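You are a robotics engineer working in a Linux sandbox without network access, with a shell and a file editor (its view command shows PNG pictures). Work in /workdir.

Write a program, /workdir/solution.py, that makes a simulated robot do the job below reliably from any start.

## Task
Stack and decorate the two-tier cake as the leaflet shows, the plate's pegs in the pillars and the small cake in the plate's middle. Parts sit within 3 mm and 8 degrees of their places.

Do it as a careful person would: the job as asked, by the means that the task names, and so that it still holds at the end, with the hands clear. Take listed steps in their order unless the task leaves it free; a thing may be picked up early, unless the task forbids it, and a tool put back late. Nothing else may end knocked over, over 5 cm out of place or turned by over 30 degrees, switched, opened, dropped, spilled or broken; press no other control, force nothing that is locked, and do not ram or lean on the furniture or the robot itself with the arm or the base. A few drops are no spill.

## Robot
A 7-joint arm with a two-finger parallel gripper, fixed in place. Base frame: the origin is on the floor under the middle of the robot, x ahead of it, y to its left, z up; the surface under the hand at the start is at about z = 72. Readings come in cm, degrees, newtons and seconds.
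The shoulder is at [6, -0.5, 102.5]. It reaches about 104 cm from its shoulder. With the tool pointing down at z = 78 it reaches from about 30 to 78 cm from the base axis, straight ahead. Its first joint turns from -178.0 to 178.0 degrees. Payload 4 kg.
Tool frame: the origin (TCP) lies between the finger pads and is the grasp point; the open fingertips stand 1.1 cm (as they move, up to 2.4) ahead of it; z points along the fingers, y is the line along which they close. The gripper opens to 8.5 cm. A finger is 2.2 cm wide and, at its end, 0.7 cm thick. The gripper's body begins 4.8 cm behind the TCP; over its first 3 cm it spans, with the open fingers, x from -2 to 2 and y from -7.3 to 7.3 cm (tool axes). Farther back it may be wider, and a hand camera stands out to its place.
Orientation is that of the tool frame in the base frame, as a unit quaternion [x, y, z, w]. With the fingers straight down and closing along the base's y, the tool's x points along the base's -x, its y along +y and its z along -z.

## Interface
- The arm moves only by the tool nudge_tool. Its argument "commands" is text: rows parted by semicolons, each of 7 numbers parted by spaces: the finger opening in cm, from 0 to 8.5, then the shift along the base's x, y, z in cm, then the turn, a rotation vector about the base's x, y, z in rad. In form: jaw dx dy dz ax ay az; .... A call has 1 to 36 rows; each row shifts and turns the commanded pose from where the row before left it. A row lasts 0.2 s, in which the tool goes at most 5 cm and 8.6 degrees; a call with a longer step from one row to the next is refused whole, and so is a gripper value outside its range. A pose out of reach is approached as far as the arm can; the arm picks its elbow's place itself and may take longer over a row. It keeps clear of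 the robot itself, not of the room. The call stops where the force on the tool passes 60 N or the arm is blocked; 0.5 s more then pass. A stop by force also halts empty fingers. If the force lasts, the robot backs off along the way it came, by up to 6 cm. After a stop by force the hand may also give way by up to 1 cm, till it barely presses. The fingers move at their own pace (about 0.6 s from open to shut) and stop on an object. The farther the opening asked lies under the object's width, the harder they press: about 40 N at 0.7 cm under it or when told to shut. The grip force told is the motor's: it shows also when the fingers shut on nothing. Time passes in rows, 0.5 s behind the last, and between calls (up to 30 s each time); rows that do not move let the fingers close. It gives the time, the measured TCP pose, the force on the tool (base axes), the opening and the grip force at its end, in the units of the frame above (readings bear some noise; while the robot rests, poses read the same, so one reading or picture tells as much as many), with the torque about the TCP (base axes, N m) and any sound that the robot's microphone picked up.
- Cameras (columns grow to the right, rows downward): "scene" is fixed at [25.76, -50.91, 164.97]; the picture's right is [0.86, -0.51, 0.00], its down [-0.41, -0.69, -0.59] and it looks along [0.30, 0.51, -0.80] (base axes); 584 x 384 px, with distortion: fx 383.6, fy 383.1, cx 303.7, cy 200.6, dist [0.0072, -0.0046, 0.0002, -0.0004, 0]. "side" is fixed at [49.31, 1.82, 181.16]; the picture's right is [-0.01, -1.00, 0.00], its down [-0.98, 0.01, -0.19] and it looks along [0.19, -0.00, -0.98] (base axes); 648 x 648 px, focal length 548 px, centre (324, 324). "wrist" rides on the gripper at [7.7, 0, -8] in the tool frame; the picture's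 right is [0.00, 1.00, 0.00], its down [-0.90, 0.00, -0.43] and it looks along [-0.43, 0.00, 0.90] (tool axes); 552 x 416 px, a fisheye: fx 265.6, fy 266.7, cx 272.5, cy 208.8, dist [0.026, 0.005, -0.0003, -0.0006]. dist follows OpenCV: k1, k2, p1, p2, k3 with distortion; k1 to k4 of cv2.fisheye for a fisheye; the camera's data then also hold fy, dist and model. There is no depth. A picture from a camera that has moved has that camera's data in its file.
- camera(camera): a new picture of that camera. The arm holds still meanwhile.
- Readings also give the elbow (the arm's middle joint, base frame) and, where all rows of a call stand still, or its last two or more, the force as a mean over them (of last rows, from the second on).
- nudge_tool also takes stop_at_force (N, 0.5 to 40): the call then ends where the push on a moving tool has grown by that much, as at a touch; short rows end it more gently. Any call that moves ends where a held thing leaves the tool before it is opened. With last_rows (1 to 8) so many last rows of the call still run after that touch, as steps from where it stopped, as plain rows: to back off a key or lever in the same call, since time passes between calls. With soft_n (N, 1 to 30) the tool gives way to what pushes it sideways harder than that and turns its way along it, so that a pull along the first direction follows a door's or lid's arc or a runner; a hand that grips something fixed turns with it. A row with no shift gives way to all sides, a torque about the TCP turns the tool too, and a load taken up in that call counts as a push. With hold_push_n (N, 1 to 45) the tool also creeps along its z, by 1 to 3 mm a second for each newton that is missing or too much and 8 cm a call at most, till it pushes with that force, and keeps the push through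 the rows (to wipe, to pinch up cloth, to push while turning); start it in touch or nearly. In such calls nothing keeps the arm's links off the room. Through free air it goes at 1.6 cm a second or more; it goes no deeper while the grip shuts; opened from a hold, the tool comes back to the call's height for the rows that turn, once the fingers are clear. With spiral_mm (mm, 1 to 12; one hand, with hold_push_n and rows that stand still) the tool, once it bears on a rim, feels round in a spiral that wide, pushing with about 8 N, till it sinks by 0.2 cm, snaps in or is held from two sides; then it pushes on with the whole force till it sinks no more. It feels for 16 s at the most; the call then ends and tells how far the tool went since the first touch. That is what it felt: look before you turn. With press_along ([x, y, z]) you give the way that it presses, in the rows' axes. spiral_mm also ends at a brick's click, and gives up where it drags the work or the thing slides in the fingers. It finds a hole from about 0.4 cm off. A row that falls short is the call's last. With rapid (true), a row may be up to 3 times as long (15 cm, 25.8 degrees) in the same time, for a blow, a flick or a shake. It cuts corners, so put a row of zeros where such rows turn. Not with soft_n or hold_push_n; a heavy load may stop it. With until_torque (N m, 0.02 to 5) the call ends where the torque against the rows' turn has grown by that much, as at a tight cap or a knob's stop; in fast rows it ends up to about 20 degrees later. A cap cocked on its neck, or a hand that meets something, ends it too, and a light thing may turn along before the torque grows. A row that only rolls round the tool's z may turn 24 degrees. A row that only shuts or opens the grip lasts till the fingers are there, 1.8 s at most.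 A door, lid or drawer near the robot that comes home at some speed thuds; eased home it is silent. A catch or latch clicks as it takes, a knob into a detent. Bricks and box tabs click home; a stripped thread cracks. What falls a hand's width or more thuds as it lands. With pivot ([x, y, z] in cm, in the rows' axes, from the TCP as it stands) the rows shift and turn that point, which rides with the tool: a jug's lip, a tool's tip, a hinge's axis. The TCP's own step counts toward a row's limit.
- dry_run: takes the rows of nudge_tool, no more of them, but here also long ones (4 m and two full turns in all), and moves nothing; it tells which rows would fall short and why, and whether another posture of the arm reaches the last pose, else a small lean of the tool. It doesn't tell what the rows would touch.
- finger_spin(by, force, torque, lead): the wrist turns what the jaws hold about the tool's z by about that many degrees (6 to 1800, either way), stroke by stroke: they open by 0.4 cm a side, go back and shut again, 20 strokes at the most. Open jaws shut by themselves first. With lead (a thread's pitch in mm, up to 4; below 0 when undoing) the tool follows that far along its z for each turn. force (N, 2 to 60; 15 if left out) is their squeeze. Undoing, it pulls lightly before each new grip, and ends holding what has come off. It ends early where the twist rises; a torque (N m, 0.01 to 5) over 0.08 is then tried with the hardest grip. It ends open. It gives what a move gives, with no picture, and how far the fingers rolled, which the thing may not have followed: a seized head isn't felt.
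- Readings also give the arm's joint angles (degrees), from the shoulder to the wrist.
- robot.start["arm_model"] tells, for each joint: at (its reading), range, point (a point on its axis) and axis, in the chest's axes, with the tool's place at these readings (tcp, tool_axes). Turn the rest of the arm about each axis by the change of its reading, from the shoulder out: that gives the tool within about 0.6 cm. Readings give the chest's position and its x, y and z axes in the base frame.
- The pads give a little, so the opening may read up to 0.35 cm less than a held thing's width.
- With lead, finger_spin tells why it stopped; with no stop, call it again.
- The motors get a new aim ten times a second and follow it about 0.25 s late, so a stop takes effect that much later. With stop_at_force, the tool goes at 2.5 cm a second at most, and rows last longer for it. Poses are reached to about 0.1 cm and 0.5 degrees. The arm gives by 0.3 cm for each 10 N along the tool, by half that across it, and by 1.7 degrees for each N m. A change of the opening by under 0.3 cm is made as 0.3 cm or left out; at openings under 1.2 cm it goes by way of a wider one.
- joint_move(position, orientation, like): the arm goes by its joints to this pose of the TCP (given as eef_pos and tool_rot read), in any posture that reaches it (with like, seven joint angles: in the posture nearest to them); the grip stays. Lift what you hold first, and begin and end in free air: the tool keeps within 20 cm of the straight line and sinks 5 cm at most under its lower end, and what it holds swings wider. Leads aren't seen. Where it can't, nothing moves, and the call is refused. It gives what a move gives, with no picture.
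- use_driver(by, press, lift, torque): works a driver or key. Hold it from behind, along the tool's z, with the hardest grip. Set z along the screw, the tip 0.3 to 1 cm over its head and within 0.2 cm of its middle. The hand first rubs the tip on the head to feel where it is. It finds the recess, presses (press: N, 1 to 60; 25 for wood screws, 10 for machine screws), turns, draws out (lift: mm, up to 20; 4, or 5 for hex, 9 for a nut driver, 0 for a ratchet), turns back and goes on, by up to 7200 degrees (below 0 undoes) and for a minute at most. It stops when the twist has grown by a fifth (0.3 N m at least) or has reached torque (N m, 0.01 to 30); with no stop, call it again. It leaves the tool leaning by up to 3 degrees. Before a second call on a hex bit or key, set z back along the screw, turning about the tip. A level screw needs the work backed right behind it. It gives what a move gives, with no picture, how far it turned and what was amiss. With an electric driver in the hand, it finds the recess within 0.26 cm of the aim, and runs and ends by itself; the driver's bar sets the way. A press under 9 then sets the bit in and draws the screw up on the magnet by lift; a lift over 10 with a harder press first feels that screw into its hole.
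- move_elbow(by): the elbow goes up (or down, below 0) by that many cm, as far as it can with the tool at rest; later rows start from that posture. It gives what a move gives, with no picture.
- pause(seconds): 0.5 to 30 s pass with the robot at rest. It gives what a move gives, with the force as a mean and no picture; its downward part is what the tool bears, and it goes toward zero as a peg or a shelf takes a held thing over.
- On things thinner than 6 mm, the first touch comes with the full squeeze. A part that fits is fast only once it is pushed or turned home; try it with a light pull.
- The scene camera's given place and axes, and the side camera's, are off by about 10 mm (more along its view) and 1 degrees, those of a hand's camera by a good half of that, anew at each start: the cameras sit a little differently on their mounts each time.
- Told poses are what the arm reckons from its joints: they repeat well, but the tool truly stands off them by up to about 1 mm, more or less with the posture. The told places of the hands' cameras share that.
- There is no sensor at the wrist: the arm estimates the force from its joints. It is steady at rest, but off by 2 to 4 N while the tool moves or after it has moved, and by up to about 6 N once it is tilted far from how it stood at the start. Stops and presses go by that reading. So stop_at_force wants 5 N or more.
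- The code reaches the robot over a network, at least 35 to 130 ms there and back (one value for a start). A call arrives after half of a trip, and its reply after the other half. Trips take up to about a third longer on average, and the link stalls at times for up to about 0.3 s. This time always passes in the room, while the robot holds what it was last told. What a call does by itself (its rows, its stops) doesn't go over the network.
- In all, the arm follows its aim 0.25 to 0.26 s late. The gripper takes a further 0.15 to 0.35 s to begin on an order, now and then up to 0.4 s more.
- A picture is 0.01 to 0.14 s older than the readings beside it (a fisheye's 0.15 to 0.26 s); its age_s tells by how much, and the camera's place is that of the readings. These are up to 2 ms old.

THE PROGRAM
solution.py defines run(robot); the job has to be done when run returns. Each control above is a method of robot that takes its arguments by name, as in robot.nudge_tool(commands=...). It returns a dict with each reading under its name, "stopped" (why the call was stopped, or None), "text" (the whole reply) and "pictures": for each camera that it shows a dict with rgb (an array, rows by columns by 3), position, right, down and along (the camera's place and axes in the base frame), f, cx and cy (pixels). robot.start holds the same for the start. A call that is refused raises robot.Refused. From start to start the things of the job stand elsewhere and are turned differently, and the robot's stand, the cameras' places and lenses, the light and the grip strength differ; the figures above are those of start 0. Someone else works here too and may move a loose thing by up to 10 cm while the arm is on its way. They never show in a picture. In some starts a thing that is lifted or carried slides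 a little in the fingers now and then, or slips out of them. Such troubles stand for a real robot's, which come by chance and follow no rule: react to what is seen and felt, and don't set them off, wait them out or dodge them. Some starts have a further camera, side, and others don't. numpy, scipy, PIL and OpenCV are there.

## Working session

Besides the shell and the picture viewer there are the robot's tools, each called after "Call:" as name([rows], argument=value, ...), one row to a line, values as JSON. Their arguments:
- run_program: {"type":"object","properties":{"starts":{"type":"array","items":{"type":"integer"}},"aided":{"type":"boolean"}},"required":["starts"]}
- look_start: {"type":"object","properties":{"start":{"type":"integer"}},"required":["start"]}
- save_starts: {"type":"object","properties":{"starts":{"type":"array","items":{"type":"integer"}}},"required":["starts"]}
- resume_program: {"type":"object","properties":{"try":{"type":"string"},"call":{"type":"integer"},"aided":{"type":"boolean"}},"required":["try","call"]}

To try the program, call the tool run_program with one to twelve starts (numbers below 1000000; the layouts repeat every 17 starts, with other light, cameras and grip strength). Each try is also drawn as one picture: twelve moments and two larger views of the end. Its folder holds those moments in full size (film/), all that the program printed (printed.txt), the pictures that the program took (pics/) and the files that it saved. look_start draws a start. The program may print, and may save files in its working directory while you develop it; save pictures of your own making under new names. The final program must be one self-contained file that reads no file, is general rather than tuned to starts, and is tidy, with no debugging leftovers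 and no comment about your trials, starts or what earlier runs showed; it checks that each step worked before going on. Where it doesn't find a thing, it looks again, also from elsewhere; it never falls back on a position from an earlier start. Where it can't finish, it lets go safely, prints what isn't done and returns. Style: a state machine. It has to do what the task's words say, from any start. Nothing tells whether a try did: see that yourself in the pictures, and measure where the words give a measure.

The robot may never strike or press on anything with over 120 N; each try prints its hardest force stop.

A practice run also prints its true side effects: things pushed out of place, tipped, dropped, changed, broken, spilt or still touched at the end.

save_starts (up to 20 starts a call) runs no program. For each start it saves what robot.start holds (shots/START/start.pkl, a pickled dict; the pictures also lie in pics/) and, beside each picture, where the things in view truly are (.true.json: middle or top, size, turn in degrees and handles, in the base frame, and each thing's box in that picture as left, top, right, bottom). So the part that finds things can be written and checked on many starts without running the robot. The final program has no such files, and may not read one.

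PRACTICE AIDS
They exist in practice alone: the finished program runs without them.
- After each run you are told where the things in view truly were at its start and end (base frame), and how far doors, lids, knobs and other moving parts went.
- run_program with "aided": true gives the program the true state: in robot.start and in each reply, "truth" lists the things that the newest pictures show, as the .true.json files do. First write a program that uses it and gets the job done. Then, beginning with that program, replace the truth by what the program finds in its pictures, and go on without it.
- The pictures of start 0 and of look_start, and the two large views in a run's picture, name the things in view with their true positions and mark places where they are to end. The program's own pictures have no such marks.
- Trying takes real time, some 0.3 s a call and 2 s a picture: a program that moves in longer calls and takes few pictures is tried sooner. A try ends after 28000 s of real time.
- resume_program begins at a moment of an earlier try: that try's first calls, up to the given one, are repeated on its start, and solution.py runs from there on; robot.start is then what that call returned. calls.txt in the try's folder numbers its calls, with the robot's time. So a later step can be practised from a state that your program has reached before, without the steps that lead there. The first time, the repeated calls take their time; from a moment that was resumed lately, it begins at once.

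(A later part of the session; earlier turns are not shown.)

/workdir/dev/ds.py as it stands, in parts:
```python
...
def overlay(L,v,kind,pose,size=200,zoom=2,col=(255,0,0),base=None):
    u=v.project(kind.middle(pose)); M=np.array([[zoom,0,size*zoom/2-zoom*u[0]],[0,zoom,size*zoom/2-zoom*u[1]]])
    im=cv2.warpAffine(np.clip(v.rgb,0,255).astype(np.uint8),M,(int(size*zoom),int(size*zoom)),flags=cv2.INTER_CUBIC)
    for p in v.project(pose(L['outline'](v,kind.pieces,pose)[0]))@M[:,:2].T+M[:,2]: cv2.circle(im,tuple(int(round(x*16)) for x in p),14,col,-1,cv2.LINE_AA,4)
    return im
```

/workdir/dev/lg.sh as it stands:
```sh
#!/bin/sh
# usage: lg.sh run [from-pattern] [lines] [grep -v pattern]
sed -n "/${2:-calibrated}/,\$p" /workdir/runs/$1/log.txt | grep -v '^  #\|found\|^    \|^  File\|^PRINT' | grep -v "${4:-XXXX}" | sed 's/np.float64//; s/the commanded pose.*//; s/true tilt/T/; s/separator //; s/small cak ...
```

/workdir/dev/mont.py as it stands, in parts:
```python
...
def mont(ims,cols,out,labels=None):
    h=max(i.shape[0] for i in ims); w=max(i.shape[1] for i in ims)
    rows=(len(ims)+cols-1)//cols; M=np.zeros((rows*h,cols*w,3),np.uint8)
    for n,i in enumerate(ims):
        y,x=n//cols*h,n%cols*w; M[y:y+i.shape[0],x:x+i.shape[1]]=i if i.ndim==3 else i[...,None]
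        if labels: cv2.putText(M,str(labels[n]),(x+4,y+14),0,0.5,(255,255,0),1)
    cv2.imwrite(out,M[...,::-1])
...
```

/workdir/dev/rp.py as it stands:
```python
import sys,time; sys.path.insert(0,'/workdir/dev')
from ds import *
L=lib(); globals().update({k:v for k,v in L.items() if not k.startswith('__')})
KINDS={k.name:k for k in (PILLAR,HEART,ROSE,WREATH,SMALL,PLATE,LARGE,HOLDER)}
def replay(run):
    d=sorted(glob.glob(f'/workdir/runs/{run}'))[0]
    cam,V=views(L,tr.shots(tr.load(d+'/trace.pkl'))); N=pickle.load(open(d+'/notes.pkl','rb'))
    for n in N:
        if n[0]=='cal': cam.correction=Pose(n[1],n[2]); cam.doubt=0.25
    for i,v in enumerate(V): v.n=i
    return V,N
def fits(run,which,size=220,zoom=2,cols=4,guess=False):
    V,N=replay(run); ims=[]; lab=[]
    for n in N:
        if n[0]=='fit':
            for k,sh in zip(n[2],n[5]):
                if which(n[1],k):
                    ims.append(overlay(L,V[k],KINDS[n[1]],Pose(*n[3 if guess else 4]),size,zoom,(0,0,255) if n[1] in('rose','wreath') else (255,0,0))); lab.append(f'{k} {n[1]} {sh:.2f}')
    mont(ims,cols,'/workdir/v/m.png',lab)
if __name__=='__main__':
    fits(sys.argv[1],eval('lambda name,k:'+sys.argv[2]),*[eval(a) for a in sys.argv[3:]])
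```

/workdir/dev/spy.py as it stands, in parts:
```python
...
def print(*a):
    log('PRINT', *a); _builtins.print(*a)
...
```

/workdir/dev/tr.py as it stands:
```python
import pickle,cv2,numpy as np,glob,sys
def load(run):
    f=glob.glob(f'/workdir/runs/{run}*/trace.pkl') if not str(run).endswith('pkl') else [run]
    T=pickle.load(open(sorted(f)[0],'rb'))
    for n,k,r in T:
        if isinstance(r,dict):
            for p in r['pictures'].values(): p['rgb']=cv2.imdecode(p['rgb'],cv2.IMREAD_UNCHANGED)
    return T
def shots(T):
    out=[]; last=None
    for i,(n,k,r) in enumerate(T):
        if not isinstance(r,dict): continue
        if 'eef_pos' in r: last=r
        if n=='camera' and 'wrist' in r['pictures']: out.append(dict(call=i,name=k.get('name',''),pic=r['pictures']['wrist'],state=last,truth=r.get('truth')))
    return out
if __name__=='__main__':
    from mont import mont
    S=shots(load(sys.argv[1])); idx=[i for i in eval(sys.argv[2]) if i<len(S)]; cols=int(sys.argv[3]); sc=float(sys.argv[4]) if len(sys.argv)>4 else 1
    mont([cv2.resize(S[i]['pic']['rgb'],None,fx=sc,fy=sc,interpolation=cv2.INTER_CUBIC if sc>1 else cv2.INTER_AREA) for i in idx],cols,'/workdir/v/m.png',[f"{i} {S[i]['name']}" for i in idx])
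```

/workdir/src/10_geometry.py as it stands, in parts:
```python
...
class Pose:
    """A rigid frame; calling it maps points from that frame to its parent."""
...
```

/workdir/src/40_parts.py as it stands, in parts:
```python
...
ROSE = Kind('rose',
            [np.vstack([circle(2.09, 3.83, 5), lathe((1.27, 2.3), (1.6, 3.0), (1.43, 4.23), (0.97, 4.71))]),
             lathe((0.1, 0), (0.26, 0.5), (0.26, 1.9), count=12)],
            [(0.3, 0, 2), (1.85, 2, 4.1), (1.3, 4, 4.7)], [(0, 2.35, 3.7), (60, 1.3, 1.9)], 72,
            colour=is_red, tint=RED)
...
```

Call:
run_program(starts=[1,0,2,3,5,6], aided=true)

```text
start 1: the program ran to its end; ended at 1211 s after 861 calls; force stops 0; side effects: none; picture: runs/034_start1/film.png
truly, at the start (base frame, cm): large iced cake middle [51.5, -5.3, 76.8], turned -92.0 degrees; cake pillar middle [59.1, 10.1, 74.1], turned 160.0 degrees; cake pillar middle [60.4, 19.5, 74.1], turned -151.0 degrees; cake pillar middle [56.8, 26.9, 74.1], turned 176.0 degrees; cake pillar middle [54.4, -21.0, 74.1], turned -43.0 degrees; sugar rose middle [45.2, -21.1, 75.3], turned 22.0 degrees; separator plate middle [43.4, 15.4, 73.7], turned -165.0 degrees; small iced cake middle [39.9, -37.8, 75.6], turned 95.0 degrees; sugar wreath middle [58.4, -35.8, 73.6], turned -177.0 degrees; heart topper middle [59.9, -23.0, 73.7], turned 75.0 degrees; sugared doughnut middle [52.8, -61.9, 88.8]; sugared doughnut middle [62.0, -62.1, 88.8]; doughnut tray middle [57.5, -68.0, 87.8], turned -90.0 degrees
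truly, at the end (base frame, cm): large iced cake middle [51.5, -5.2, 76.8], turned -91.0 degrees; cake pillar middle [54.8, -8.7, 82.7], turned 112.0 degrees; cake pillar middle [48.0, -8.5, 82.7], turned 100.0 degrees; cake pillar middle [55.0, -1.9, 82.7], turned 11.0 degrees; cake pillar middle [48.2, -1.7, 82.7], turned -38.0 degrees; sugar rose middle [51.6, -5.2, 81.0], turned 46.0 degrees; separator plate middle [51.4, -5.2, 86.4], turned 179.0 degrees; small iced cake middle [51.4, -5.1, 89.8], turned 105.0 degrees; sugar wreath middle [51.4, -5.2, 93.1], turned -168.0 degrees; heart topper middle [51.4, -5.1, 94.2], turned 0.0 degrees; green prep board middle [53.0, -5.2, 73.6], turned -92.0 degrees
truly, parts that move: pasta roller crank turns from 0 (shut) to 360 (open) degrees: -0 at the start, -0 to -0 on the way, -0 at the end; pasta roller front roll turns from 0 (shut) to 360 (open) degrees: 0 at the start, 0 to 0 on the way, 0 at the end; pasta roller back roll turns from 0 (shut) to 360 (open) degrees: -0 at the start, -0 to -0 on the way, -0 at the end; cooking apple basket slides from 0 (shut) to 250 (open) mm: 0 at the start, 0 to 0 on the way, 0 at the end
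Setback: the pillar has slipped out.
The cake is stacked and decorated.

start 0: the program ran to its end; ended at 1161 s after 784 calls; force stops 4, the hardest at 66 N; side effects: none; picture: runs/034_start0/film.png
truly, at the start (base frame, cm): large iced cake middle [72.5, -3.7, 76.8], turned -4.0 degrees; cake pillar middle [70.9, 10.8, 74.1], turned 157.0 degrees; cake pillar middle [68.9, 21.9, 74.1], turned -133.0 degrees; cake pillar middle [57.8, -6.9, 74.1], turned -88.0 degrees; cake pillar middle [52.1, -4.7, 74.1], turned 131.0 degrees; sugar rose middle [59.0, -26.9, 75.3], turned 50.0 degrees; separator plate middle [50.0, 21.4, 73.7], turned -135.0 degrees; small iced cake middle [58.4, -39.5, 75.6], turned -118.0 degrees; sugar wreath middle [73.0, -36.6, 73.6], turned 149.0 degrees; heart topper middle [52.2, -19.8, 73.7], turned 122.0 degrees
truly, at the end (base frame, cm): large iced cake middle [72.5, -3.6, 76.8], turned -4.0 degrees; cake pillar middle [75.6, -7.3, 82.7], turned 154.0 degrees; cake pillar middle [76.1, -0.5, 82.7], turned 49.0 degrees; cake pillar middle [69.3, 0.0, 82.7], turned 94.0 degrees; cake pillar middle [68.9, -6.8, 82.7], turned 78.0 degrees; sugar rose middle [72.5, -3.7, 81.0], turned 120.0 degrees; separator plate middle [72.4, -3.7, 86.4], turned -156.0 degrees; small iced cake middle [58.4, -39.6, 75.6], turned -118.0 degrees; sugar wreath middle [73.0, -36.6, 73.6], turned 149.0 degrees; heart topper middle [52.2, -19.8, 73.7], turned 122.0 degrees; two-tier cake leaflet middle [95.7, 3.1, 100.5], turned -93.0 degrees; green prep board middle [64.4, -3.0, 73.6], turned -90.0 degrees; pasta roller crank middle [95.3, -29.5, 92.8], turned to -0.0 degrees (shut 0.0, open 360.0)
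truly, parts that move: pasta roller crank turns from 0 (shut) to 360 (open) degrees: -0 at the start, -0 to -0 on the way, -0 at the end; pasta roller front roll turns from 0 (shut) to 360 (open) degrees: 0 at the start, 0 to 0 on the way, 0 at the end; pasta roller back roll turns from 0 (shut) to 360 (open) degrees: -0 at the start, -0 to -0 on the way, -0 at the end; cooking apple basket slides from 0 (shut) to 250 (open) mm: 0 at the start, 0 to 0 on the way, 0 at the end
Setback: the pillar does not go in.
Setback: the pillar does not go in.
Setback: the tool did not get to its goal (stopped in row 2: the force on the tool passed its limit at 63 N (the readings are from after the stop); the commanded pose is now the measured one).
Setback: the tool did not get to its goal (stopped in row 2: the force on the tool passed its limit at 64 N (the readings are from after the stop); the commanded pose is now the measured one).
Setback: the large cake is not seen.
Setback: the large cake is not seen.
Setback: the tool did not get to its goal (stopped in row 2: the force on the tool passed its limit at 66 N (the readings are from after the stop); the commanded pose is now the measured one).
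Setback: the large cake is not seen.
Setback: the large cake is not seen.
Setback: the tool did not get to its goal (stopped in row 2: the force on the tool passed its limit at 64 N (the readings are from after the stop); the commanded pose is now the measured one).
Setback: the large cake is not seen.
Setback: the large cake is not seen.
Not done: small cake, wreath, heart.

start 2: the program ran to its end; ended at 1411 s after 925 calls; force stops 0; side effects: none; picture: runs/034_start2/film.png
truly, at the start (base frame, cm): large iced cake middle [45.3, 1.2, 76.8], turned -89.0 degrees; cake pillar middle [52.5, 29.5, 74.1], turned -90.0 degrees; cake pillar middle [51.0, 18.2, 74.1], turned -61.0 degrees; cake pillar middle [55.2, 14.4, 74.1], turned -158.0 degrees; cake pillar middle [48.8, 14.3, 74.1], turned 121.0 degrees; sugar rose middle [31.4, 8.6, 75.3], turned 9.0 degrees; separator plate middle [35.2, 26.9, 73.7], turned 101.0 degrees; small iced cake middle [45.7, -26.5, 75.6], turned -171.0 degrees; sugar wreath middle [57.7, -26.4, 73.6], turned 110.0 degrees; heart topper middle [51.4, -12.9, 73.7], turned 56.0 degrees; green prep board middle [46.8, 1.2, 73.6], turned -89.0 degrees; pasta roller crank middle [80.3, -24.5, 92.8], turned to -0.0 degrees (shut 0.0, open 360.0); two-tier cake leaflet middle [84.5, 10.3, 100.7], turned -96.0 degrees
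truly, at the end (base frame, cm): large iced cake middle [45.5, 1.6, 76.8], turned -90.0 degrees; cake pillar middle [48.9, 5.0, 82.7], turned 22.0 degrees; cake pillar middle [42.1, 4.9, 82.7], turned -24.0 degrees; cake pillar middle [42.1, -1.9, 82.7], turned 113.0 degrees; cake pillar middle [48.9, -1.8, 82.7], turned 142.0 degrees; sugar rose middle [45.5, 1.6, 81.0], turned -11.0 degrees; separator plate middle [45.5, 1.5, 86.4], turned 90.0 degrees; small iced cake middle [45.5, 1.5, 89.8], turned -170.0 degrees; sugar wreath middle [45.7, 1.5, 93.1], turned 155.0 degrees; heart topper middle [45.5, 1.5, 94.2], turned 1.0 degrees; green prep board middle [46.8, 1.6, 73.6], turned -89.0 degrees
truly, parts that move: pasta roller crank turns from 0 (shut) to 360 (open) degrees: -0 at the start, -0 to -0 on the way, -0 at the end; pasta roller back roll turns from 0 (shut) to 360 (open) degrees: -0 at the start, -0 to -0 on the way, -0 at the end; pasta roller front roll turns from 0 (shut) to 360 (open) degrees: 0 at the start, 0 to 0 on the way, 0 at the end; cooking apple basket slides from 0 (shut) to 250 (open) mm: 0 at the start, 0 to 0 on the way, 0 at the end
Setback: the pillar does not go in.
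Setback: the large cake is not where it was.
Setback: the large cake is not where it was.
Setback: the large cake is not where it was.
Setback: the large cake is not where it was.
Setback: the pegs do not go into the pillars.
The cake is stacked and decorated.

start 3: the program ran to its end; ended at 1494 s after 1034 calls; force stops 0; side effects: none; picture: runs/034_start3/film.png
truly, at the start (base frame, cm): large iced cake middle [52.5, -7.5, 76.8], turned -90.0 degrees; cake pillar middle [54.0, 8.6, 74.1], turned 124.0 degrees; cake pillar middle [48.1, 26.2, 74.1], turned -73.0 degrees; cake pillar middle [59.2, 17.6, 74.1], turned 61.0 degrees; cake pillar middle [54.7, 24.0, 74.1], turned -147.0 degrees; sugar rose middle [59.6, -42.9, 75.3], turned -32.0 degrees; separator plate middle [41.3, 14.0, 73.7], turned -81.0 degrees; small iced cake middle [43.9, -30.3, 75.6], turned -41.0 degrees; sugar wreath middle [63.6, -30.2, 73.6], turned -69.0 degrees; heart topper middle [55.4, -24.4, 73.7], turned -14.0 degrees; green prep board middle [54.0, -7.5, 73.6], turned -90.0 degrees
truly, at the end (base frame, cm): large iced cake middle [52.6, -7.5, 76.8], turned -90.0 degrees; cake pillar middle [56.0, -10.9, 82.7], turned 157.0 degrees; cake pillar middle [49.2, -4.1, 82.7], turned 9.0 degrees; cake pillar middle [49.2, -10.9, 82.7], turned 2.0 degrees; cake pillar middle [56.0, -4.1, 82.7], turned 27.0 degrees; sugar rose middle [52.6, -7.5, 81.0], turned 2.0 degrees; separator plate middle [52.7, -7.4, 86.4], turned -90.0 degrees; small iced cake middle [52.7, -7.5, 89.8], turned -35.0 degrees; sugar wreath middle [52.6, -7.5, 93.1], turned -72.0 degrees; heart topper middle [52.6, -7.4, 94.2], turned -2.0 degrees; green prep board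 middle [54.1, -7.4, 73.6], turned -90.0 degrees
truly, parts that move: pasta roller crank turns from 0 (shut) to 360 (open) degrees: -0 at the start, -0 to -0 on the way, -0 at the end; pasta roller front roll turns from 0 (shut) to 360 (open) degrees: 0 at the start, 0 to 0 on the way, 0 at the end; pasta roller back roll turns from 0 (shut) to 360 (open) degrees: -0 at the start, -0 to -0 on the way, -0 at the end
Setback: the rose does not go in.
Setback: the rose does not go in.
Setback: the rose does not go in.
Setback: the rose does not go in.
Setback: the rose does not go in.
Setback: the pillar has slid in the fingers.
Setback: the heart does not go in.
The cake is stacked and decorated.

start 5: the program ran to its end; ended at 1190 s after 869 calls; force stops 0; side effects: none; picture: runs/034_start5/film.png
truly, at the start (base frame, cm): large iced cake middle [59.2, -6.0, 76.8], turned 175.0 degrees; cake pillar middle [76.7, -9.0, 74.1], turned -99.0 degrees; cake pillar middle [74.1, 25.0, 74.1], turned 15.0 degrees; cake pillar middle [78.1, -2.4, 74.1], turned -122.0 degrees; cake pillar middle [62.9, -17.4, 74.1], turned 128.0 degrees; sugar rose middle [68.9, -37.2, 75.3], turned 10.0 degrees; separator plate middle [57.4, 16.3, 73.7], turned -136.0 degrees; small iced cake middle [55.4, -32.7, 75.6], turned -154.0 degrees; sugar wreath middle [76.3, -36.3, 73.6], turned -56.0 degrees; heart topper middle [75.1, -23.0, 73.7], turned -115.0 degrees
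truly, at the end (base frame, cm): large iced cake middle [59.5, -5.8, 76.8], turned 175.0 degrees; cake pillar middle [55.8, -8.9, 82.7], turned 16.0 degrees; cake pillar middle [63.2, -2.8, 82.7], turned 62.0 degrees; cake pillar middle [62.5, -9.5, 82.7], turned 107.0 degrees; cake pillar middle [56.4, -2.1, 82.7], turned -148.0 degrees; sugar rose middle [59.5, -5.8, 81.0], turned 101.0 degrees; separator plate middle [59.5, -5.9, 86.4], turned 175.0 degrees; small iced cake middle [59.6, -5.8, 89.8], turned -153.0 degrees; sugar wreath middle [59.6, -5.8, 93.1], turned -46.0 degrees; heart topper middle [59.6, -5.8, 94.2], turned 177.0 degrees
truly, parts that move: pasta roller crank turns from 0 (shut) to 360 (open) degrees: -0 at the start, -0 to -0 on the way, -0 at the end; cooking apple basket slides from 0 (shut) to 250 (open) mm: 0 at the start, 0 to 0 on the way, 0 at the end; pasta roller front roll turns from 0 (shut) to 360 (open) degrees: 0 at the start, 0 to 0 on the way, 0 at the end
Setback: the large cake is not seen.
The cake is stacked and decorated.

start 6: the program ran to its end; ended at 1537 s after 992 calls; force stops 0; side effects: none; picture: runs/034_start6/film.png
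truly, at the start (base frame, cm): large iced cake middle [46.6, -14.3, 76.8], turned -90.0 degrees; cake pillar middle [54.8, 18.7, 74.1], turned 115.0 degrees; cake pillar middle [59.0, 14.6, 74.1], turned -73.0 degrees; cake pillar middle [54.7, 3.5, 74.1], turned -25.0 degrees; cake pillar middle [55.4, -0.9, 74.1], turned -57.0 degrees; sugar rose middle [47.7, -29.3, 75.5], turned -90.0 degrees; separator plate middle [42.9, 10.3, 73.7], turned -170.0 degrees; small iced cake middle [41.3, -43.4, 75.6], turned -104.0 degrees; sugar wreath middle [55.5, -32.1, 73.6], turned 90.0 degrees; heart topper middle [41.2, -32.8, 73.7], turned 141.0 degrees; green prep board middle [48.1, -14.3, 73.6], turned -90.0 degrees; pasta roller crank middle [80.3, -39.5, 92.8], turned to -0.0 degrees (shut 0.0, open 360.0); two-tier cake leaflet middle [83.2, -5.0, 100.6], turned -97.0 degrees
truly, at the end (base frame, cm): large iced cake middle [46.7, -14.1, 76.8], turned -90.0 degrees; cake pillar middle [43.2, -10.7, 82.7], turned 38.0 degrees; cake pillar middle [43.3, -17.5, 82.7], turned 97.0 degrees; cake pillar middle [50.1, -17.5, 82.7], turned 145.0 degrees; cake pillar middle [50.0, -10.7, 82.7], turned 44.0 degrees; sugar rose middle [46.7, -14.1, 81.0], turned -97.0 degrees; separator plate middle [46.7, -14.1, 86.4], turned -179.0 degrees; small iced cake middle [46.7, -14.1, 89.8], turned -110.0 degrees; sugar wreath middle [46.7, -14.0, 93.1], turned 87.0 degrees; heart topper middle [46.7, -14.0, 94.2], turned 1.0 degrees; two-tier cake leaflet middle [83.2, -5.0, 100.6], turned -97.0 degrees; green prep board middle [48.2, -14.2, 73.6], turned -90.0 degrees
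truly, parts that move: pasta roller crank turns from 0 (shut) to 360 (open) degrees: -0 at the start, -0 to -0 on the way, -0 at the end; pasta roller back roll turns from 0 (shut) to 360 (open) degrees: -0 at the start, -0 to -0 on the way, -0 at the end; cooking apple basket slides from 0 (shut) to 250 (open) mm: 0 at the start, 0 to 0 on the way, 0 at the end
Setback: the pillar does not go in.
Setback: the pillar has slid in the fingers.
Setback: the large cake is not where it was.
Setback: the large cake is not where it was.
Setback: the large cake is not where it was.
Setback: the pillar has slid in the fingers.
Setback: the heart has slipped out.
The cake is stacked and decorated.
```

```bash
cd /workdir; grep -B7 -m1 "SETBACK the tool" runs/034_start0/log.txt | cut -c1-200; grep -A12 -m1 "SETBACK the tool" runs/034_start0/log.txt | grep -v "^  #" | cut -c1-180; cat > dev/sb.sh <<'E'
#!/bin/sh
# usage: sb.sh run pattern before [after] [max]
sh /workdir/dev/lg.sh $1 calibrated 5000 | grep -B${3:-4} -A${4:-0} -m${5:-9} "SETBACK.*$2"
E
sh dev/sb.sh 034_start0 "go in" 5 0 2; python3 - <<'E'
import sys; sys.path.insert(0,'/workdir/dev')
import tr
T=tr.load('/workdir/runs/034_start0/trace.pkl')
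for i,(n,k,r) in enumerate(T):
    if isinstance(r,dict) and r.get('stopped') and '63 N' in r['stopped']:
        for j in (i-3,i): print(T[j][1],{a:T[j][2].get(a) for a in ('eef_pos','tool_rot','joint angles','elbow','contact_force','torque')})
        print(len(tr.shots(T[:i])))
E
```

```text
  #481 nudge t=743.5 p=[57.2, -43.88, 83.6] gap=8.52/0.1 F=[0.4, -0.7, 1.1] 
  #483 camera 67
@   fit small cake pics [65, 66, 67] shares [0.93 0.94 0.96] moved [-0.01  0.01  0.03] turn 0.2 at [ 58.48 -39.5   75.61] tilt 11 err [0.08 0.1  0.01] true tilt 11 yaw -118.0
@     NOT flat at [ 58.48 -39.5   75.61] tilt 11 err [0.08 0.1  0.01] true tilt 11 yaw -118.0
  #484 nudge t=746.3 p=[57.37, -44.27, 78.52] gap=8.52/0.1 F=[-4.9, 6.2, 25.8] 
  #485 nudge t=747.2 p=[57.41, -44.3, 78.52] gap=8.52/0.0 F=[-13.7, 11.1, 47.6] 
  #486 nudge t=748.1 p=[57.38, -44.5, 78.48] gap=8.52/0.1 F=[1.8, 0.7, 0.1] stopped in row 2: the force on the tool passed its limit at 63 N (the readings are from after the stop); the commanded pose 
@ SETBACK the tool did not get to its goal (stopped in row 2: the force on the tool passed its limit at 63 N (the readings are from after the stop); the commanded pose is now the measured one)
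@ SETBACK the tool did not get to its goal (stopped in row 2: the force on the tool passed its limit at 63 N (the readings are from after the stop); the commanded pose is now the m
PRINT Setback: the tool did not get to its goal (stopped in row 2: the force on the tool passed its limit at 63 N (the readings are from after the stop); the commanded pose is now 
@ == recover small cake [ 58.48 -39.5   75.61] call 487 pic 68
@ == survey small cake [ 58.48 -39.5   75.61] call 488 pic 68
== put pillar [70.85 10.81 74.15] call 196 pic 33
drift 0.0
dots pic 33 z 80.7 [-, -, -]
fit large cake pics [33] shares [0.7] moved [-0.01 0.04 0.03] turn 0.1 at [72.51 -3.55 76.9] tilt 0 err [0.01 0.15 0.1] T 0 yaw -4.0
creep left 1.71 (3,-8,8) (0,4,0) (-3,3,-10) (-5,-6,30) [2.3 2.6 -1.9] stopped in row 8: the force on
SETBACK the pillar does not go in
--
== put pillar [57.79 -6.88 74.15] call 275 pic 43
drift 0.0
dots pic 43 z 80.7 [-, -]
fit large cake pics [43] shares [0.68] moved [0.01 -0.04 0.03] turn 0.0 at [72.49 -3.61 76.9] tilt 0 err [-0.01 0.09 0.1] T 0 yaw -4.0
creep left 1.61 (-2,-10,-2) (-9,4,5) (1,-3,0) (-2,-8,21) [2.3 2.9 0.5] stopped in row 11: the force o
SETBACK the pillar does not go in
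{'camera': 'wrist'} {'eef_pos': None, 'tool_rot': None, 'joint angles': None, 'elbow': None, 'contact_force': None, 'torque': None}
{'commands': '8.5000 -0.0745 0.2228 -0.9600 0.0231 0.0079 0.0047; 8.5000 -0.0745 0.2228 -0.9600 0.0231 0.0079 0.0047'} {'eef_pos': [57.38, -44.5, 78.48], 'tool_rot': [0.792, 0.61, -0.014, 0.027], 'joint angles': [-40.0, 63.1, -0.1, 49.6, 2.7, 64.6, 114.0], 'elbow': [34.41, -24.51, 121.5], 'contact_force': [1.8, 0.7, 0.1], 'torque': [-0.03, 0.23, -0.04]}
68
```

View /workdir/runs/034_start0/film.png

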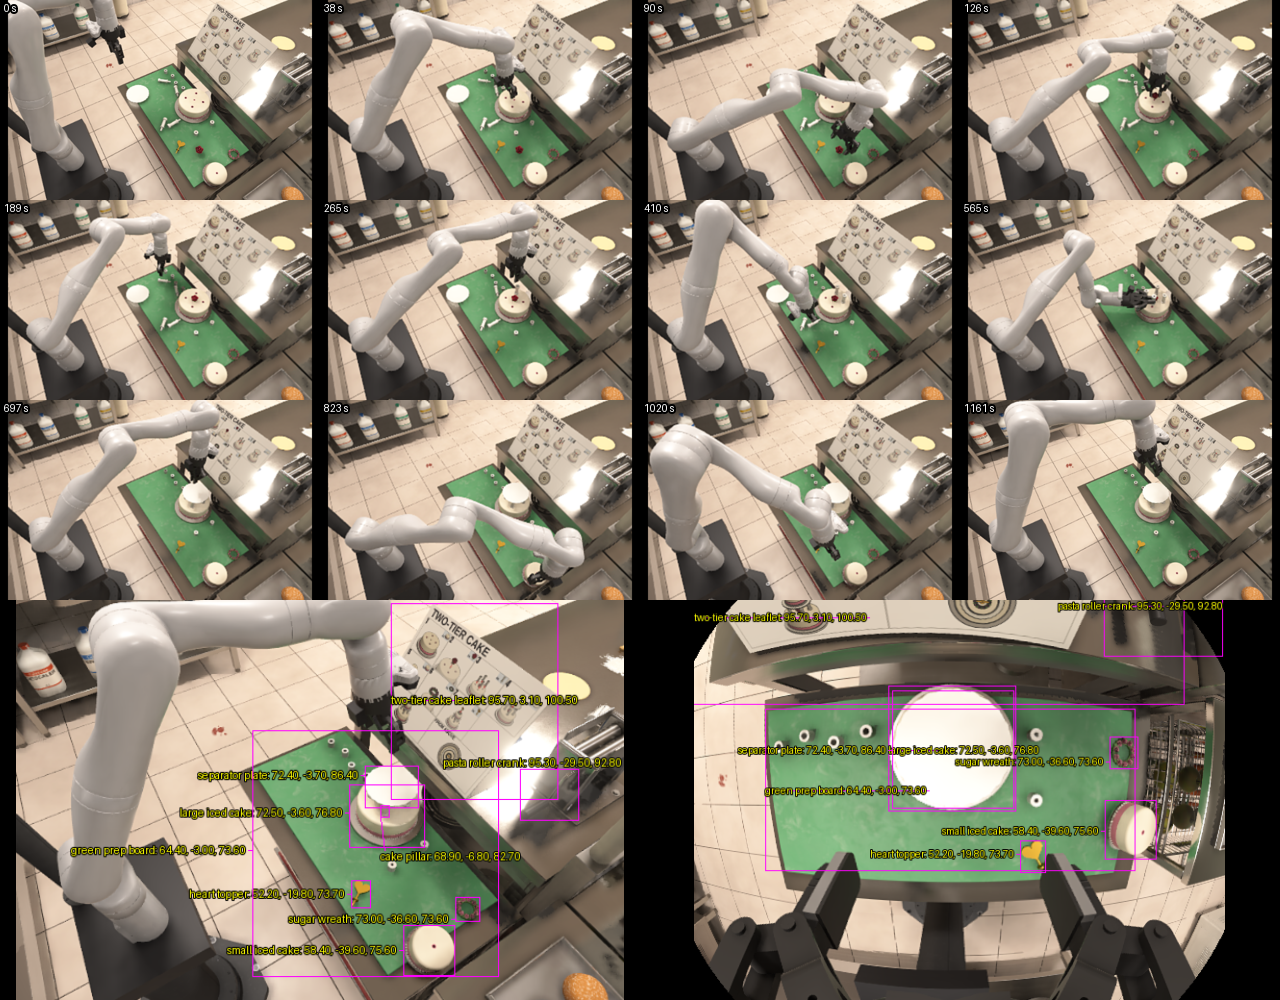

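```bash
cd /workdir && sh dev/lg.sh 034_start3 "== take rose" 62 "dots\|fit large\|== " | cut -c1-165;  for r in 2 6 3; do echo S$r; sh dev/sb.sh 034_start$r "\(pillar\|heart\|pegs\) do" 2 0 9| grep -v "dots\|^--\|SETB"; sh dev/sb.sh 034_start$r "not where" 1 0 9| grep -v "dots\|^--\|SETB"; done | cut -c1-165
```

```text
fit rose pics [13, 14] shares [0.86 0.84] moved [-0.01 -0.07 -0.01] turn 3.0 at [59.52 -43. 75.44] tilt 4 err [-0.08 -0.1 0.14] T 0 yaw -32.0
plan rose [59.53 -42.94 75.35] True (3.4, 100, 5.07, (0.11))
fit rose pics [13, 14, 15] shares [0.68 0.91 0.95] moved [0. 0.03 0.07] turn 1.6 at [59.54 -42.91 75.42] tilt 2 err [-0.06 -0.01 0.12] T 0 yaw -32.0
creep left 0.05 (-6,-4,4) (2,2,-5) (-1,-4,2) [0.1 1.6 2.3] None
pinch True 3.59 21.3 [59.72 -42.87 77.94] [0.1 1.7 2.4] True
hold rose [0.25 -0.04 2.59] z [-0.17 0. -0.99] x [0.98 -0.08 -0.17] at [59.54 -42.94 75.35] tilt 0 err [-0.06 -0.04 0.05] T 0 yaw -32.0 my yaw 36.3
fit rose pics [16] shares [0.67] moved [-0.05 -0.03 -0.11] turn 0.8 at [60.16 -31.78 79.45] tilt 1 err [-0.14 -0.08 -0.05] T 0 yaw -32.0
fit rose pics [16] shares [0.69] moved [0.06 0.02 -0.82] turn 1.8 at [60.27 -31.73 79.54] tilt 2 err [-0.03 -0.03 0.04] T 0 yaw -32.0
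fit rose pics [16] shares [0.67] moved [-0.07 -0.04 0.67] turn 1.1 at [60.14 -31.79 79.43] tilt 1 err [-0.16 -0.09 -0.07] T 0 yaw -32.0
fit rose pics [16] shares [0.65] moved [0.23 0.09 0.11] turn 6.4 at [60.67 -31.51 79.71] tilt 21 err [0.37 0.19 0.21] T 0 yaw -32.0
fit rose pics [16] shares [0.68] moved [-0.18 -0.14 -0.86] turn 14.9 at [60.26 -31.74 79.53] tilt 0 err [-0.04 -0.04 0.03] T 0 yaw -32.0
fit rose pics [16] shares [0.65] moved [0.13 0.05 0.84] turn 4.9 at [60.57 -31.55 79.63] tilt 20 err [0.27 0.15 0.13] T 0 yaw -32.0
fit rose pics [16] shares [0.87] moved [-0.16 -0.1 -0.31] turn 1.8 at [59.82 -31.98 79.29] tilt 13 err [-0.48 -0.28 -0.21] T 0 yaw -32.0
fit rose pics [16] shares [0.85] moved [-0.14 -0.1 -1.08] turn 1.1 at [59.83 -31.98 79.31] tilt 14 err [-0.47 -0.28 -0.19] T 0 yaw -32.0
fit rose pics [16] shares [0.83] moved [-0.2 -0.12 0.46] turn 1.4 at [59.77 -32.01 79.25] tilt 14 err [-0.53 -0.31 -0.25] T 0 yaw -32.0
fit rose pics [16] shares [0.59] moved [0.09 -0.01 0.07] turn 7.0 at [60.74 -31.47 79.77] tilt 23 err [0.44 0.23 0.27] T 0 yaw -32.0
fit rose pics [16] shares [0.62] moved [0.23 0.07 -0.6] turn 4.4 at [60.89 -31.39 79.9] tilt 26 err [0.59 0.31 0.4] T 0 yaw -32.0
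fit rose pics [16] shares [0.65] moved [0.03 -0.03 0.82] turn 8.0 at [60.68 -31.5 79.72] tilt 22 err [0.38 0.2 0.22] T 0 yaw -32.0
fit rose pics [16] shares [0.83] moved [-0.01 0. -0.45] turn 15.5 at [59.75 -32.02 79.25] tilt 15 err [-0.55 -0.32 -0.25] T 0 yaw -32.0
fit rose pics [16] shares [0.4] moved [0.51 0.28 -0.45] turn 11.7 at [60.27 -31.74 80.06] tilt 18 err [-0.03 -0.04 0.56] T 0 yaw -32.0
fit rose pics [16] shares [0.83] moved [-0.03 -0.01 0.32] turn 15.2 at [59.73 -32.03 79.23] tilt 15 err [-0.57 -0.33 -0.27] T 0 yaw -32.0
fit rose pics [16] shares [0.39] moved [0.33 0.13 0.19] turn 7.5 at [61.22 -31.18 80.12] tilt 57 err [0.92 0.52 0.62] T 0 yaw -32.0
fit rose pics [16] shares [0.14] moved [0.05 -0.04 -0.19] turn 6.2 at [60.94 -31.35 80.55] tilt 56 err [0.64 0.35 1.05] T 0 yaw -32.0
fit rose pics [16] shares [0.42] moved [0.3 0.12 0.95] turn 6.6 at [61.19 -31.2 80.08] tilt 57 err [0.89 0.5 0.58] T 0 yaw -32.0
fit rose pics [16] shares [0.66] moved [-0.72 -0.41 -0.27] turn 21.3 at [58.8 -32.57 79.66] tilt 71 err [-1.5 -0.87 0.16] T 0 yaw -32.0
fit rose pics [16] shares [0.27] moved [0.17 0.08 -0.19] turn 5.8 at [59.69 -32.09 80.54] tilt 56 err [-0.61 -0.39 1.04] T 0 yaw -32.0
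fit rose pics [16] shares [0.62] moved [-0.11 -0.06 -0.02] turn 21.2 at [59.41 -32.23 79.11] tilt 29 err [-0.89 -0.53 -0.39] T 0 yaw -32.0
hold rose [-0.15 -0.04 2.93] z [0.06 0. -1.] x [0.99 -0.08 0.06] at [59.82 -31.98 79.29] tilt 13 err [-0.48 -0.28 -0.21] T 0 yaw -32.0 my yaw 36.9
drift 0.0
creep left 0.09 (4,-3,13) (5,-3,-2) (-5,8,-6) (2,-3,12) (0,-5,8) (7,-4,-4) [-2.8 1.9 8.3] None
drift inf
SETBACK the rose does not go in
fit rose pics [19] shares [0.25] moved [0.08 -0.05 0.08] turn 6.2 at [68.37 -15.73 79.68] tilt 23 err [0.17 -0.13 -1.52] T 47 yaw -79.0
fit rose pics [19] shares [0.55] moved [-0.15 0.04 0.24] turn 14.0 at [67.92 -15.64 80.61] tilt 31 err [-0.28 -0.04 -0.59] T 47 yaw -79.0
fit rose pics [19] shares [0.19] moved [0.18 -0.03 -0.06] turn 5.6 at [68.7 -15.71 78.78] tilt 11 err [0.5 -0.11 -2.42] T 47 yaw -79.0
fit rose pics [19] shares [0.32] moved [0.03 0. 0.27] turn 6.5 at [68.58 -15.68 79.99] tilt 25 err [0.38 -0.08 -1.21] T 47 yaw -79.0
fit rose pics [19] shares [0.75] moved [-0.17 0. 0.44] turn 13.2 at [68.15 -15.68 80.93] tilt 45 err [-0.05 -0.08 -0.27] T 47 yaw -79.0
fit rose pics [19] shares [0.2] moved [-0.16 -0.01 -0.4] turn 12.7 at [68.61 -15.69 78.55] tilt 19 err [0.41 -0.09 -2.65] T 47 yaw -79.0
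fit rose pics [19] shares [0.25] moved [0.01 -0.05 -0.09] turn 2.2 at [68.03 -15.73 79.47] tilt 4 err [-0.17 -0.13 -1.73] T 47 yaw -79.0
fit rose pics [19] shares [0.51] moved [0.11 0.03 0.49] turn 12.9 at [67.9 -15.66 80.82] tilt 15 err [-0.3 -0.06 -0.38] T 47 yaw -79.0
fit rose pics [19] shares [0.18] moved [0.26 0.01 -0.46] turn 15.0 at [68.51 -15.67 78.33] tilt 17 err [0.31 -0.07 -2.87] T 47 yaw -79.0
fit rose pics [19] shares [0.26] moved [-0.22 -0.01 -0.04] turn 6.7 at [68.54 -15.69 79.85] tilt 53 err [0.34 -0.09 -1.35] T 47 yaw -79.0
fit rose pics [19] shares [0.69] moved [-0.37 0.01 0.28] turn 1.6 at [68.16 -15.68 80.94] tilt 45 err [-0.04 -0.08 -0.26] T 47 yaw -79.0
fit rose pics [19] shares [0.16] moved [0.08 -0.01 -0.08] turn 10.7 at [69.06 -15.69 79.04] tilt 57 err [0.86 -0.09 -2.16] T 47 yaw -79.0
fit rose pics [19] shares [0.28] moved [0.05 -0.02 -0.05] turn 0.8 at [67.81 -15.71 79.54] tilt 14 err [-0.39 -0.11 -1.66] T 47 yaw -79.0
fit rose pics [19] shares [0.48] moved [-0.2 0.06 -0.09] turn 5.9 at [67.32 -15.63 80.27] tilt 8 err [-0.88 -0.03 -0.93] T 47 yaw -79.0
fit rose pics [19] shares [0.21] moved [0.25 -0.03 -0.17] turn 4.0 at [68.23 -15.71 78.65] tilt 17 err [0.03 -0.11 -2.55] T 47 yaw -79.0
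fit rose pics [19] shares [0.1] moved [0. -0.01 -0.11] turn 1.2 at [68.96 -15.69 80.09] tilt 66 err [0.76 -0.09 -1.11] T 47 yaw -79.0
fit rose pics [19] shares [0.66] moved [-0.43 -0.03 0.18] turn 9.6 at [68.29 -15.72 81.15] tilt 76 err [0.09 -0.12 -0.05] T 47 yaw -79.0
fit rose pics [19] shares [0.18] moved [-0.18 0. 0.06] turn 4.2 at [69.01 -15.68 79.49] tilt 71 err [0.81 -0.08 -1.71] T 47 yaw -79.0
fit rose pics [19] shares [0.29] moved [-0.06 -0.01 -0.2] turn 4.3 at [67.36 -15.7 79.54] tilt 29 err [-0.84 -0.1 -1.66] T 47 yaw -79.0
fit rose pics [19] shares [0.41] moved [-0.42 0.06 -0.16] turn 0.4 at [66.77 -15.63 80.35] tilt 33 err [-1.43 -0.03 -0.85] T 47 yaw -79.0
fit rose pics [19] shares [0.21] moved [0.29 -0.02 -0.17] turn 3.7 at [67.93 -15.7 78.8] tilt 30 err [-0.27 -0.1 -2.4] T 47 yaw -79.0
hold rose [0.17 -0.04 1.64] z [-0.42 -0. -0.91] x [0.91 -0.08 -0.42] at [68.15 -15.68 80.93] tilt 45 err [-0.05 -0.08 -0.27] T 47 yaw -79.0 my yaw 6.6
creep left 0.04 (0,0,9) (0,1,-3) [-0.7 1.7 1.9] None
fit rose pics [26, 27] shares [0.63 0.77] moved [-0.01 -0.05 -0.01] turn 0.3 at [50.86 13.19 74.25] tilt 61 err [0.06 -0.01 -0.05] T 60 yaw -52.0
fit plate pics [26, 27] shares [0.99 0.89] moved [-0.01 -0.05 0.03] turn 0.8 at [41.33 13.96 73.8] tilt 1 err [0.03 -0.04 0.1] T 0 yaw -81.0
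fit pillar pics [26, 27] shares [0.98 0.99] moved [-0.03 -0.04 -0.04] turn 0.1 at [53.97 8.57 74.2] tilt 91 err [-0.03 -0.03 0.1] T 91 yaw 124.0
fit pillar pics [26, 27] shares [0.99 0.96] moved [0. -0.05 -0.02] turn 0.9 at [59.21 17.46 74.2] tilt 91 err [0.01 -0.14 0.1] T 91 yaw 61.0
plan rose [50.88 13.18 74.3] True (3.4, 110, 5.07, (2.78))
fit rose pics [26, 27, 28] shares [0.64 0.76 0.83] moved [-0.04 0.03 -0.07] turn 2.7 at [50.83 13.21 74.23] tilt 62 err [0.03 0.01 -0.07] T 60 yaw -52.0
creep left 0.06 (-7,-2,1) (1,3,5) (1,-6,-1) [-1.7 0.4 -0.2] None
S2
fit large cake pics [33] shares [0.68] moved [0.01 0.07 0.01] turn 0.1 at [45.31 1.23 76.97] tilt 0 err [-0.09 0.03 0.17] T 0 yaw -89.0
creep left 0.95 (1,-1,-4) (0,3,4) (1,-1,0) (-5,-3,-1) (0,-2,25) [-2.1 3.4 -4.6] stopped in row 9: the force on
creep left 0.16 (-2,8,5) (-2,-4,-5) (-2,-5,-7) (-2,3,15) [2. 2.6 -2.6] None
fit plate pics [77] shares [0.76] moved [-0.01 -0.07 0.18] turn 1.7 at [45.42 1.34 86.94] tilt 2 err [0.02 -0.06 0.34] T 1 yaw 90.0
fit large cake pics [51] shares [0.26] moved [0.05 0.02 0.03] turn 0.0 at [45.41 1.35 76.99] tilt 0 err [-0.09 0.05 0.19] T 0 yaw -90.0
fit large cake pics [53] shares [0.23] moved [0.03 0.04 0.04] turn 0.0 at [45.39 1.37 77.] tilt 0 err [-0.11 0.07 0.2] T 0 yaw -90.0
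fit large cake pics [55] shares [0.23] moved [0.05 0.02 0.04] turn 0.0 at [45.41 1.35 77.] tilt 0 err [-0.09 0.05 0.2] T 0 yaw -90.0
fit large cake pics [57] shares [0.24] moved [0.06 0.03 0.03] turn 0.0 at [45.41 1.36 76.99] tilt 0 err [-0.09 0.06 0.19] T 0 yaw -90.0
S6
fit large cake pics [25] shares [0.75] moved [0.02 0.02 0.03] turn 0.0 at [46.65 -14.27 76.93] tilt 0 err [0.05 0.03 0.13] T 0 yaw -90.0
creep left 1.62 (-4,-3,-3) (5,6,1) (-5,-6,-4) (1,-6,22) [0.4 1.8 -2.8] stopped in row 9: the force on
fit large cake pics [45] shares [0.13] moved [-0. -0.01 0.01] turn 0.0 at [46.64 -14.23 76.91] tilt 0 err [0.04 -0.03 0.11] T 0 yaw -89.0
fit large cake pics [47] shares [0.] moved [-0. -0.01 0.] turn 0.0 at [46.63 -14.23 76.9] tilt 0 err [0.03 -0.03 0.1] T 0 yaw -89.0
fit large cake pics [49] shares [0.] moved [-0. -0.01 0.] turn 0.0 at [46.63 -14.23 76.9] tilt 0 err [0.03 -0.03 0.1] T 0 yaw -89.0
S3
drift 0.0
creep left 1.06 (-1,-4,8) (-2,9,-4) (-1,10,-1) (0,-6,9) (-4,1,36) [-1.2 -3.2 2.] stopped in row 8: the force on
```

```bash
cd /workdir && cat > dev/t_rose.py <<'E'
from rp import *
V,N=replay('034_start3')
F=[n for n in N if n[0]=='fit' and n[1]=='rose' and n[2]==[16]]
ims=[overlay(L,V[16],ROSE,Pose(*F[i][4]),150,3,(0,0,255)) for i in (1,6)]
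V,N=replay('034_start2'); F=[n for n in N if n[0]=='fit' and n[1]=='rose' and len(n[2])==1]
ims.append(overlay(L,V[F[0][2][0]],ROSE,Pose(*F[0][4]),150,3,(0,0,255)))
ims2=[cv2.resize(np.clip(V[51].rgb,0,255).astype(np.uint8),(450,340))]
V,N=replay('034_start6'); ims2+=[cv2.resize(np.clip(V[k].rgb,0,255).astype(np.uint8),(450,340)) for k in (45,47)]
mont(ims+ims2,3,'/workdir/v/m.png')
E
cd dev; python3 t_rose.py
```

```text
(no output)
```

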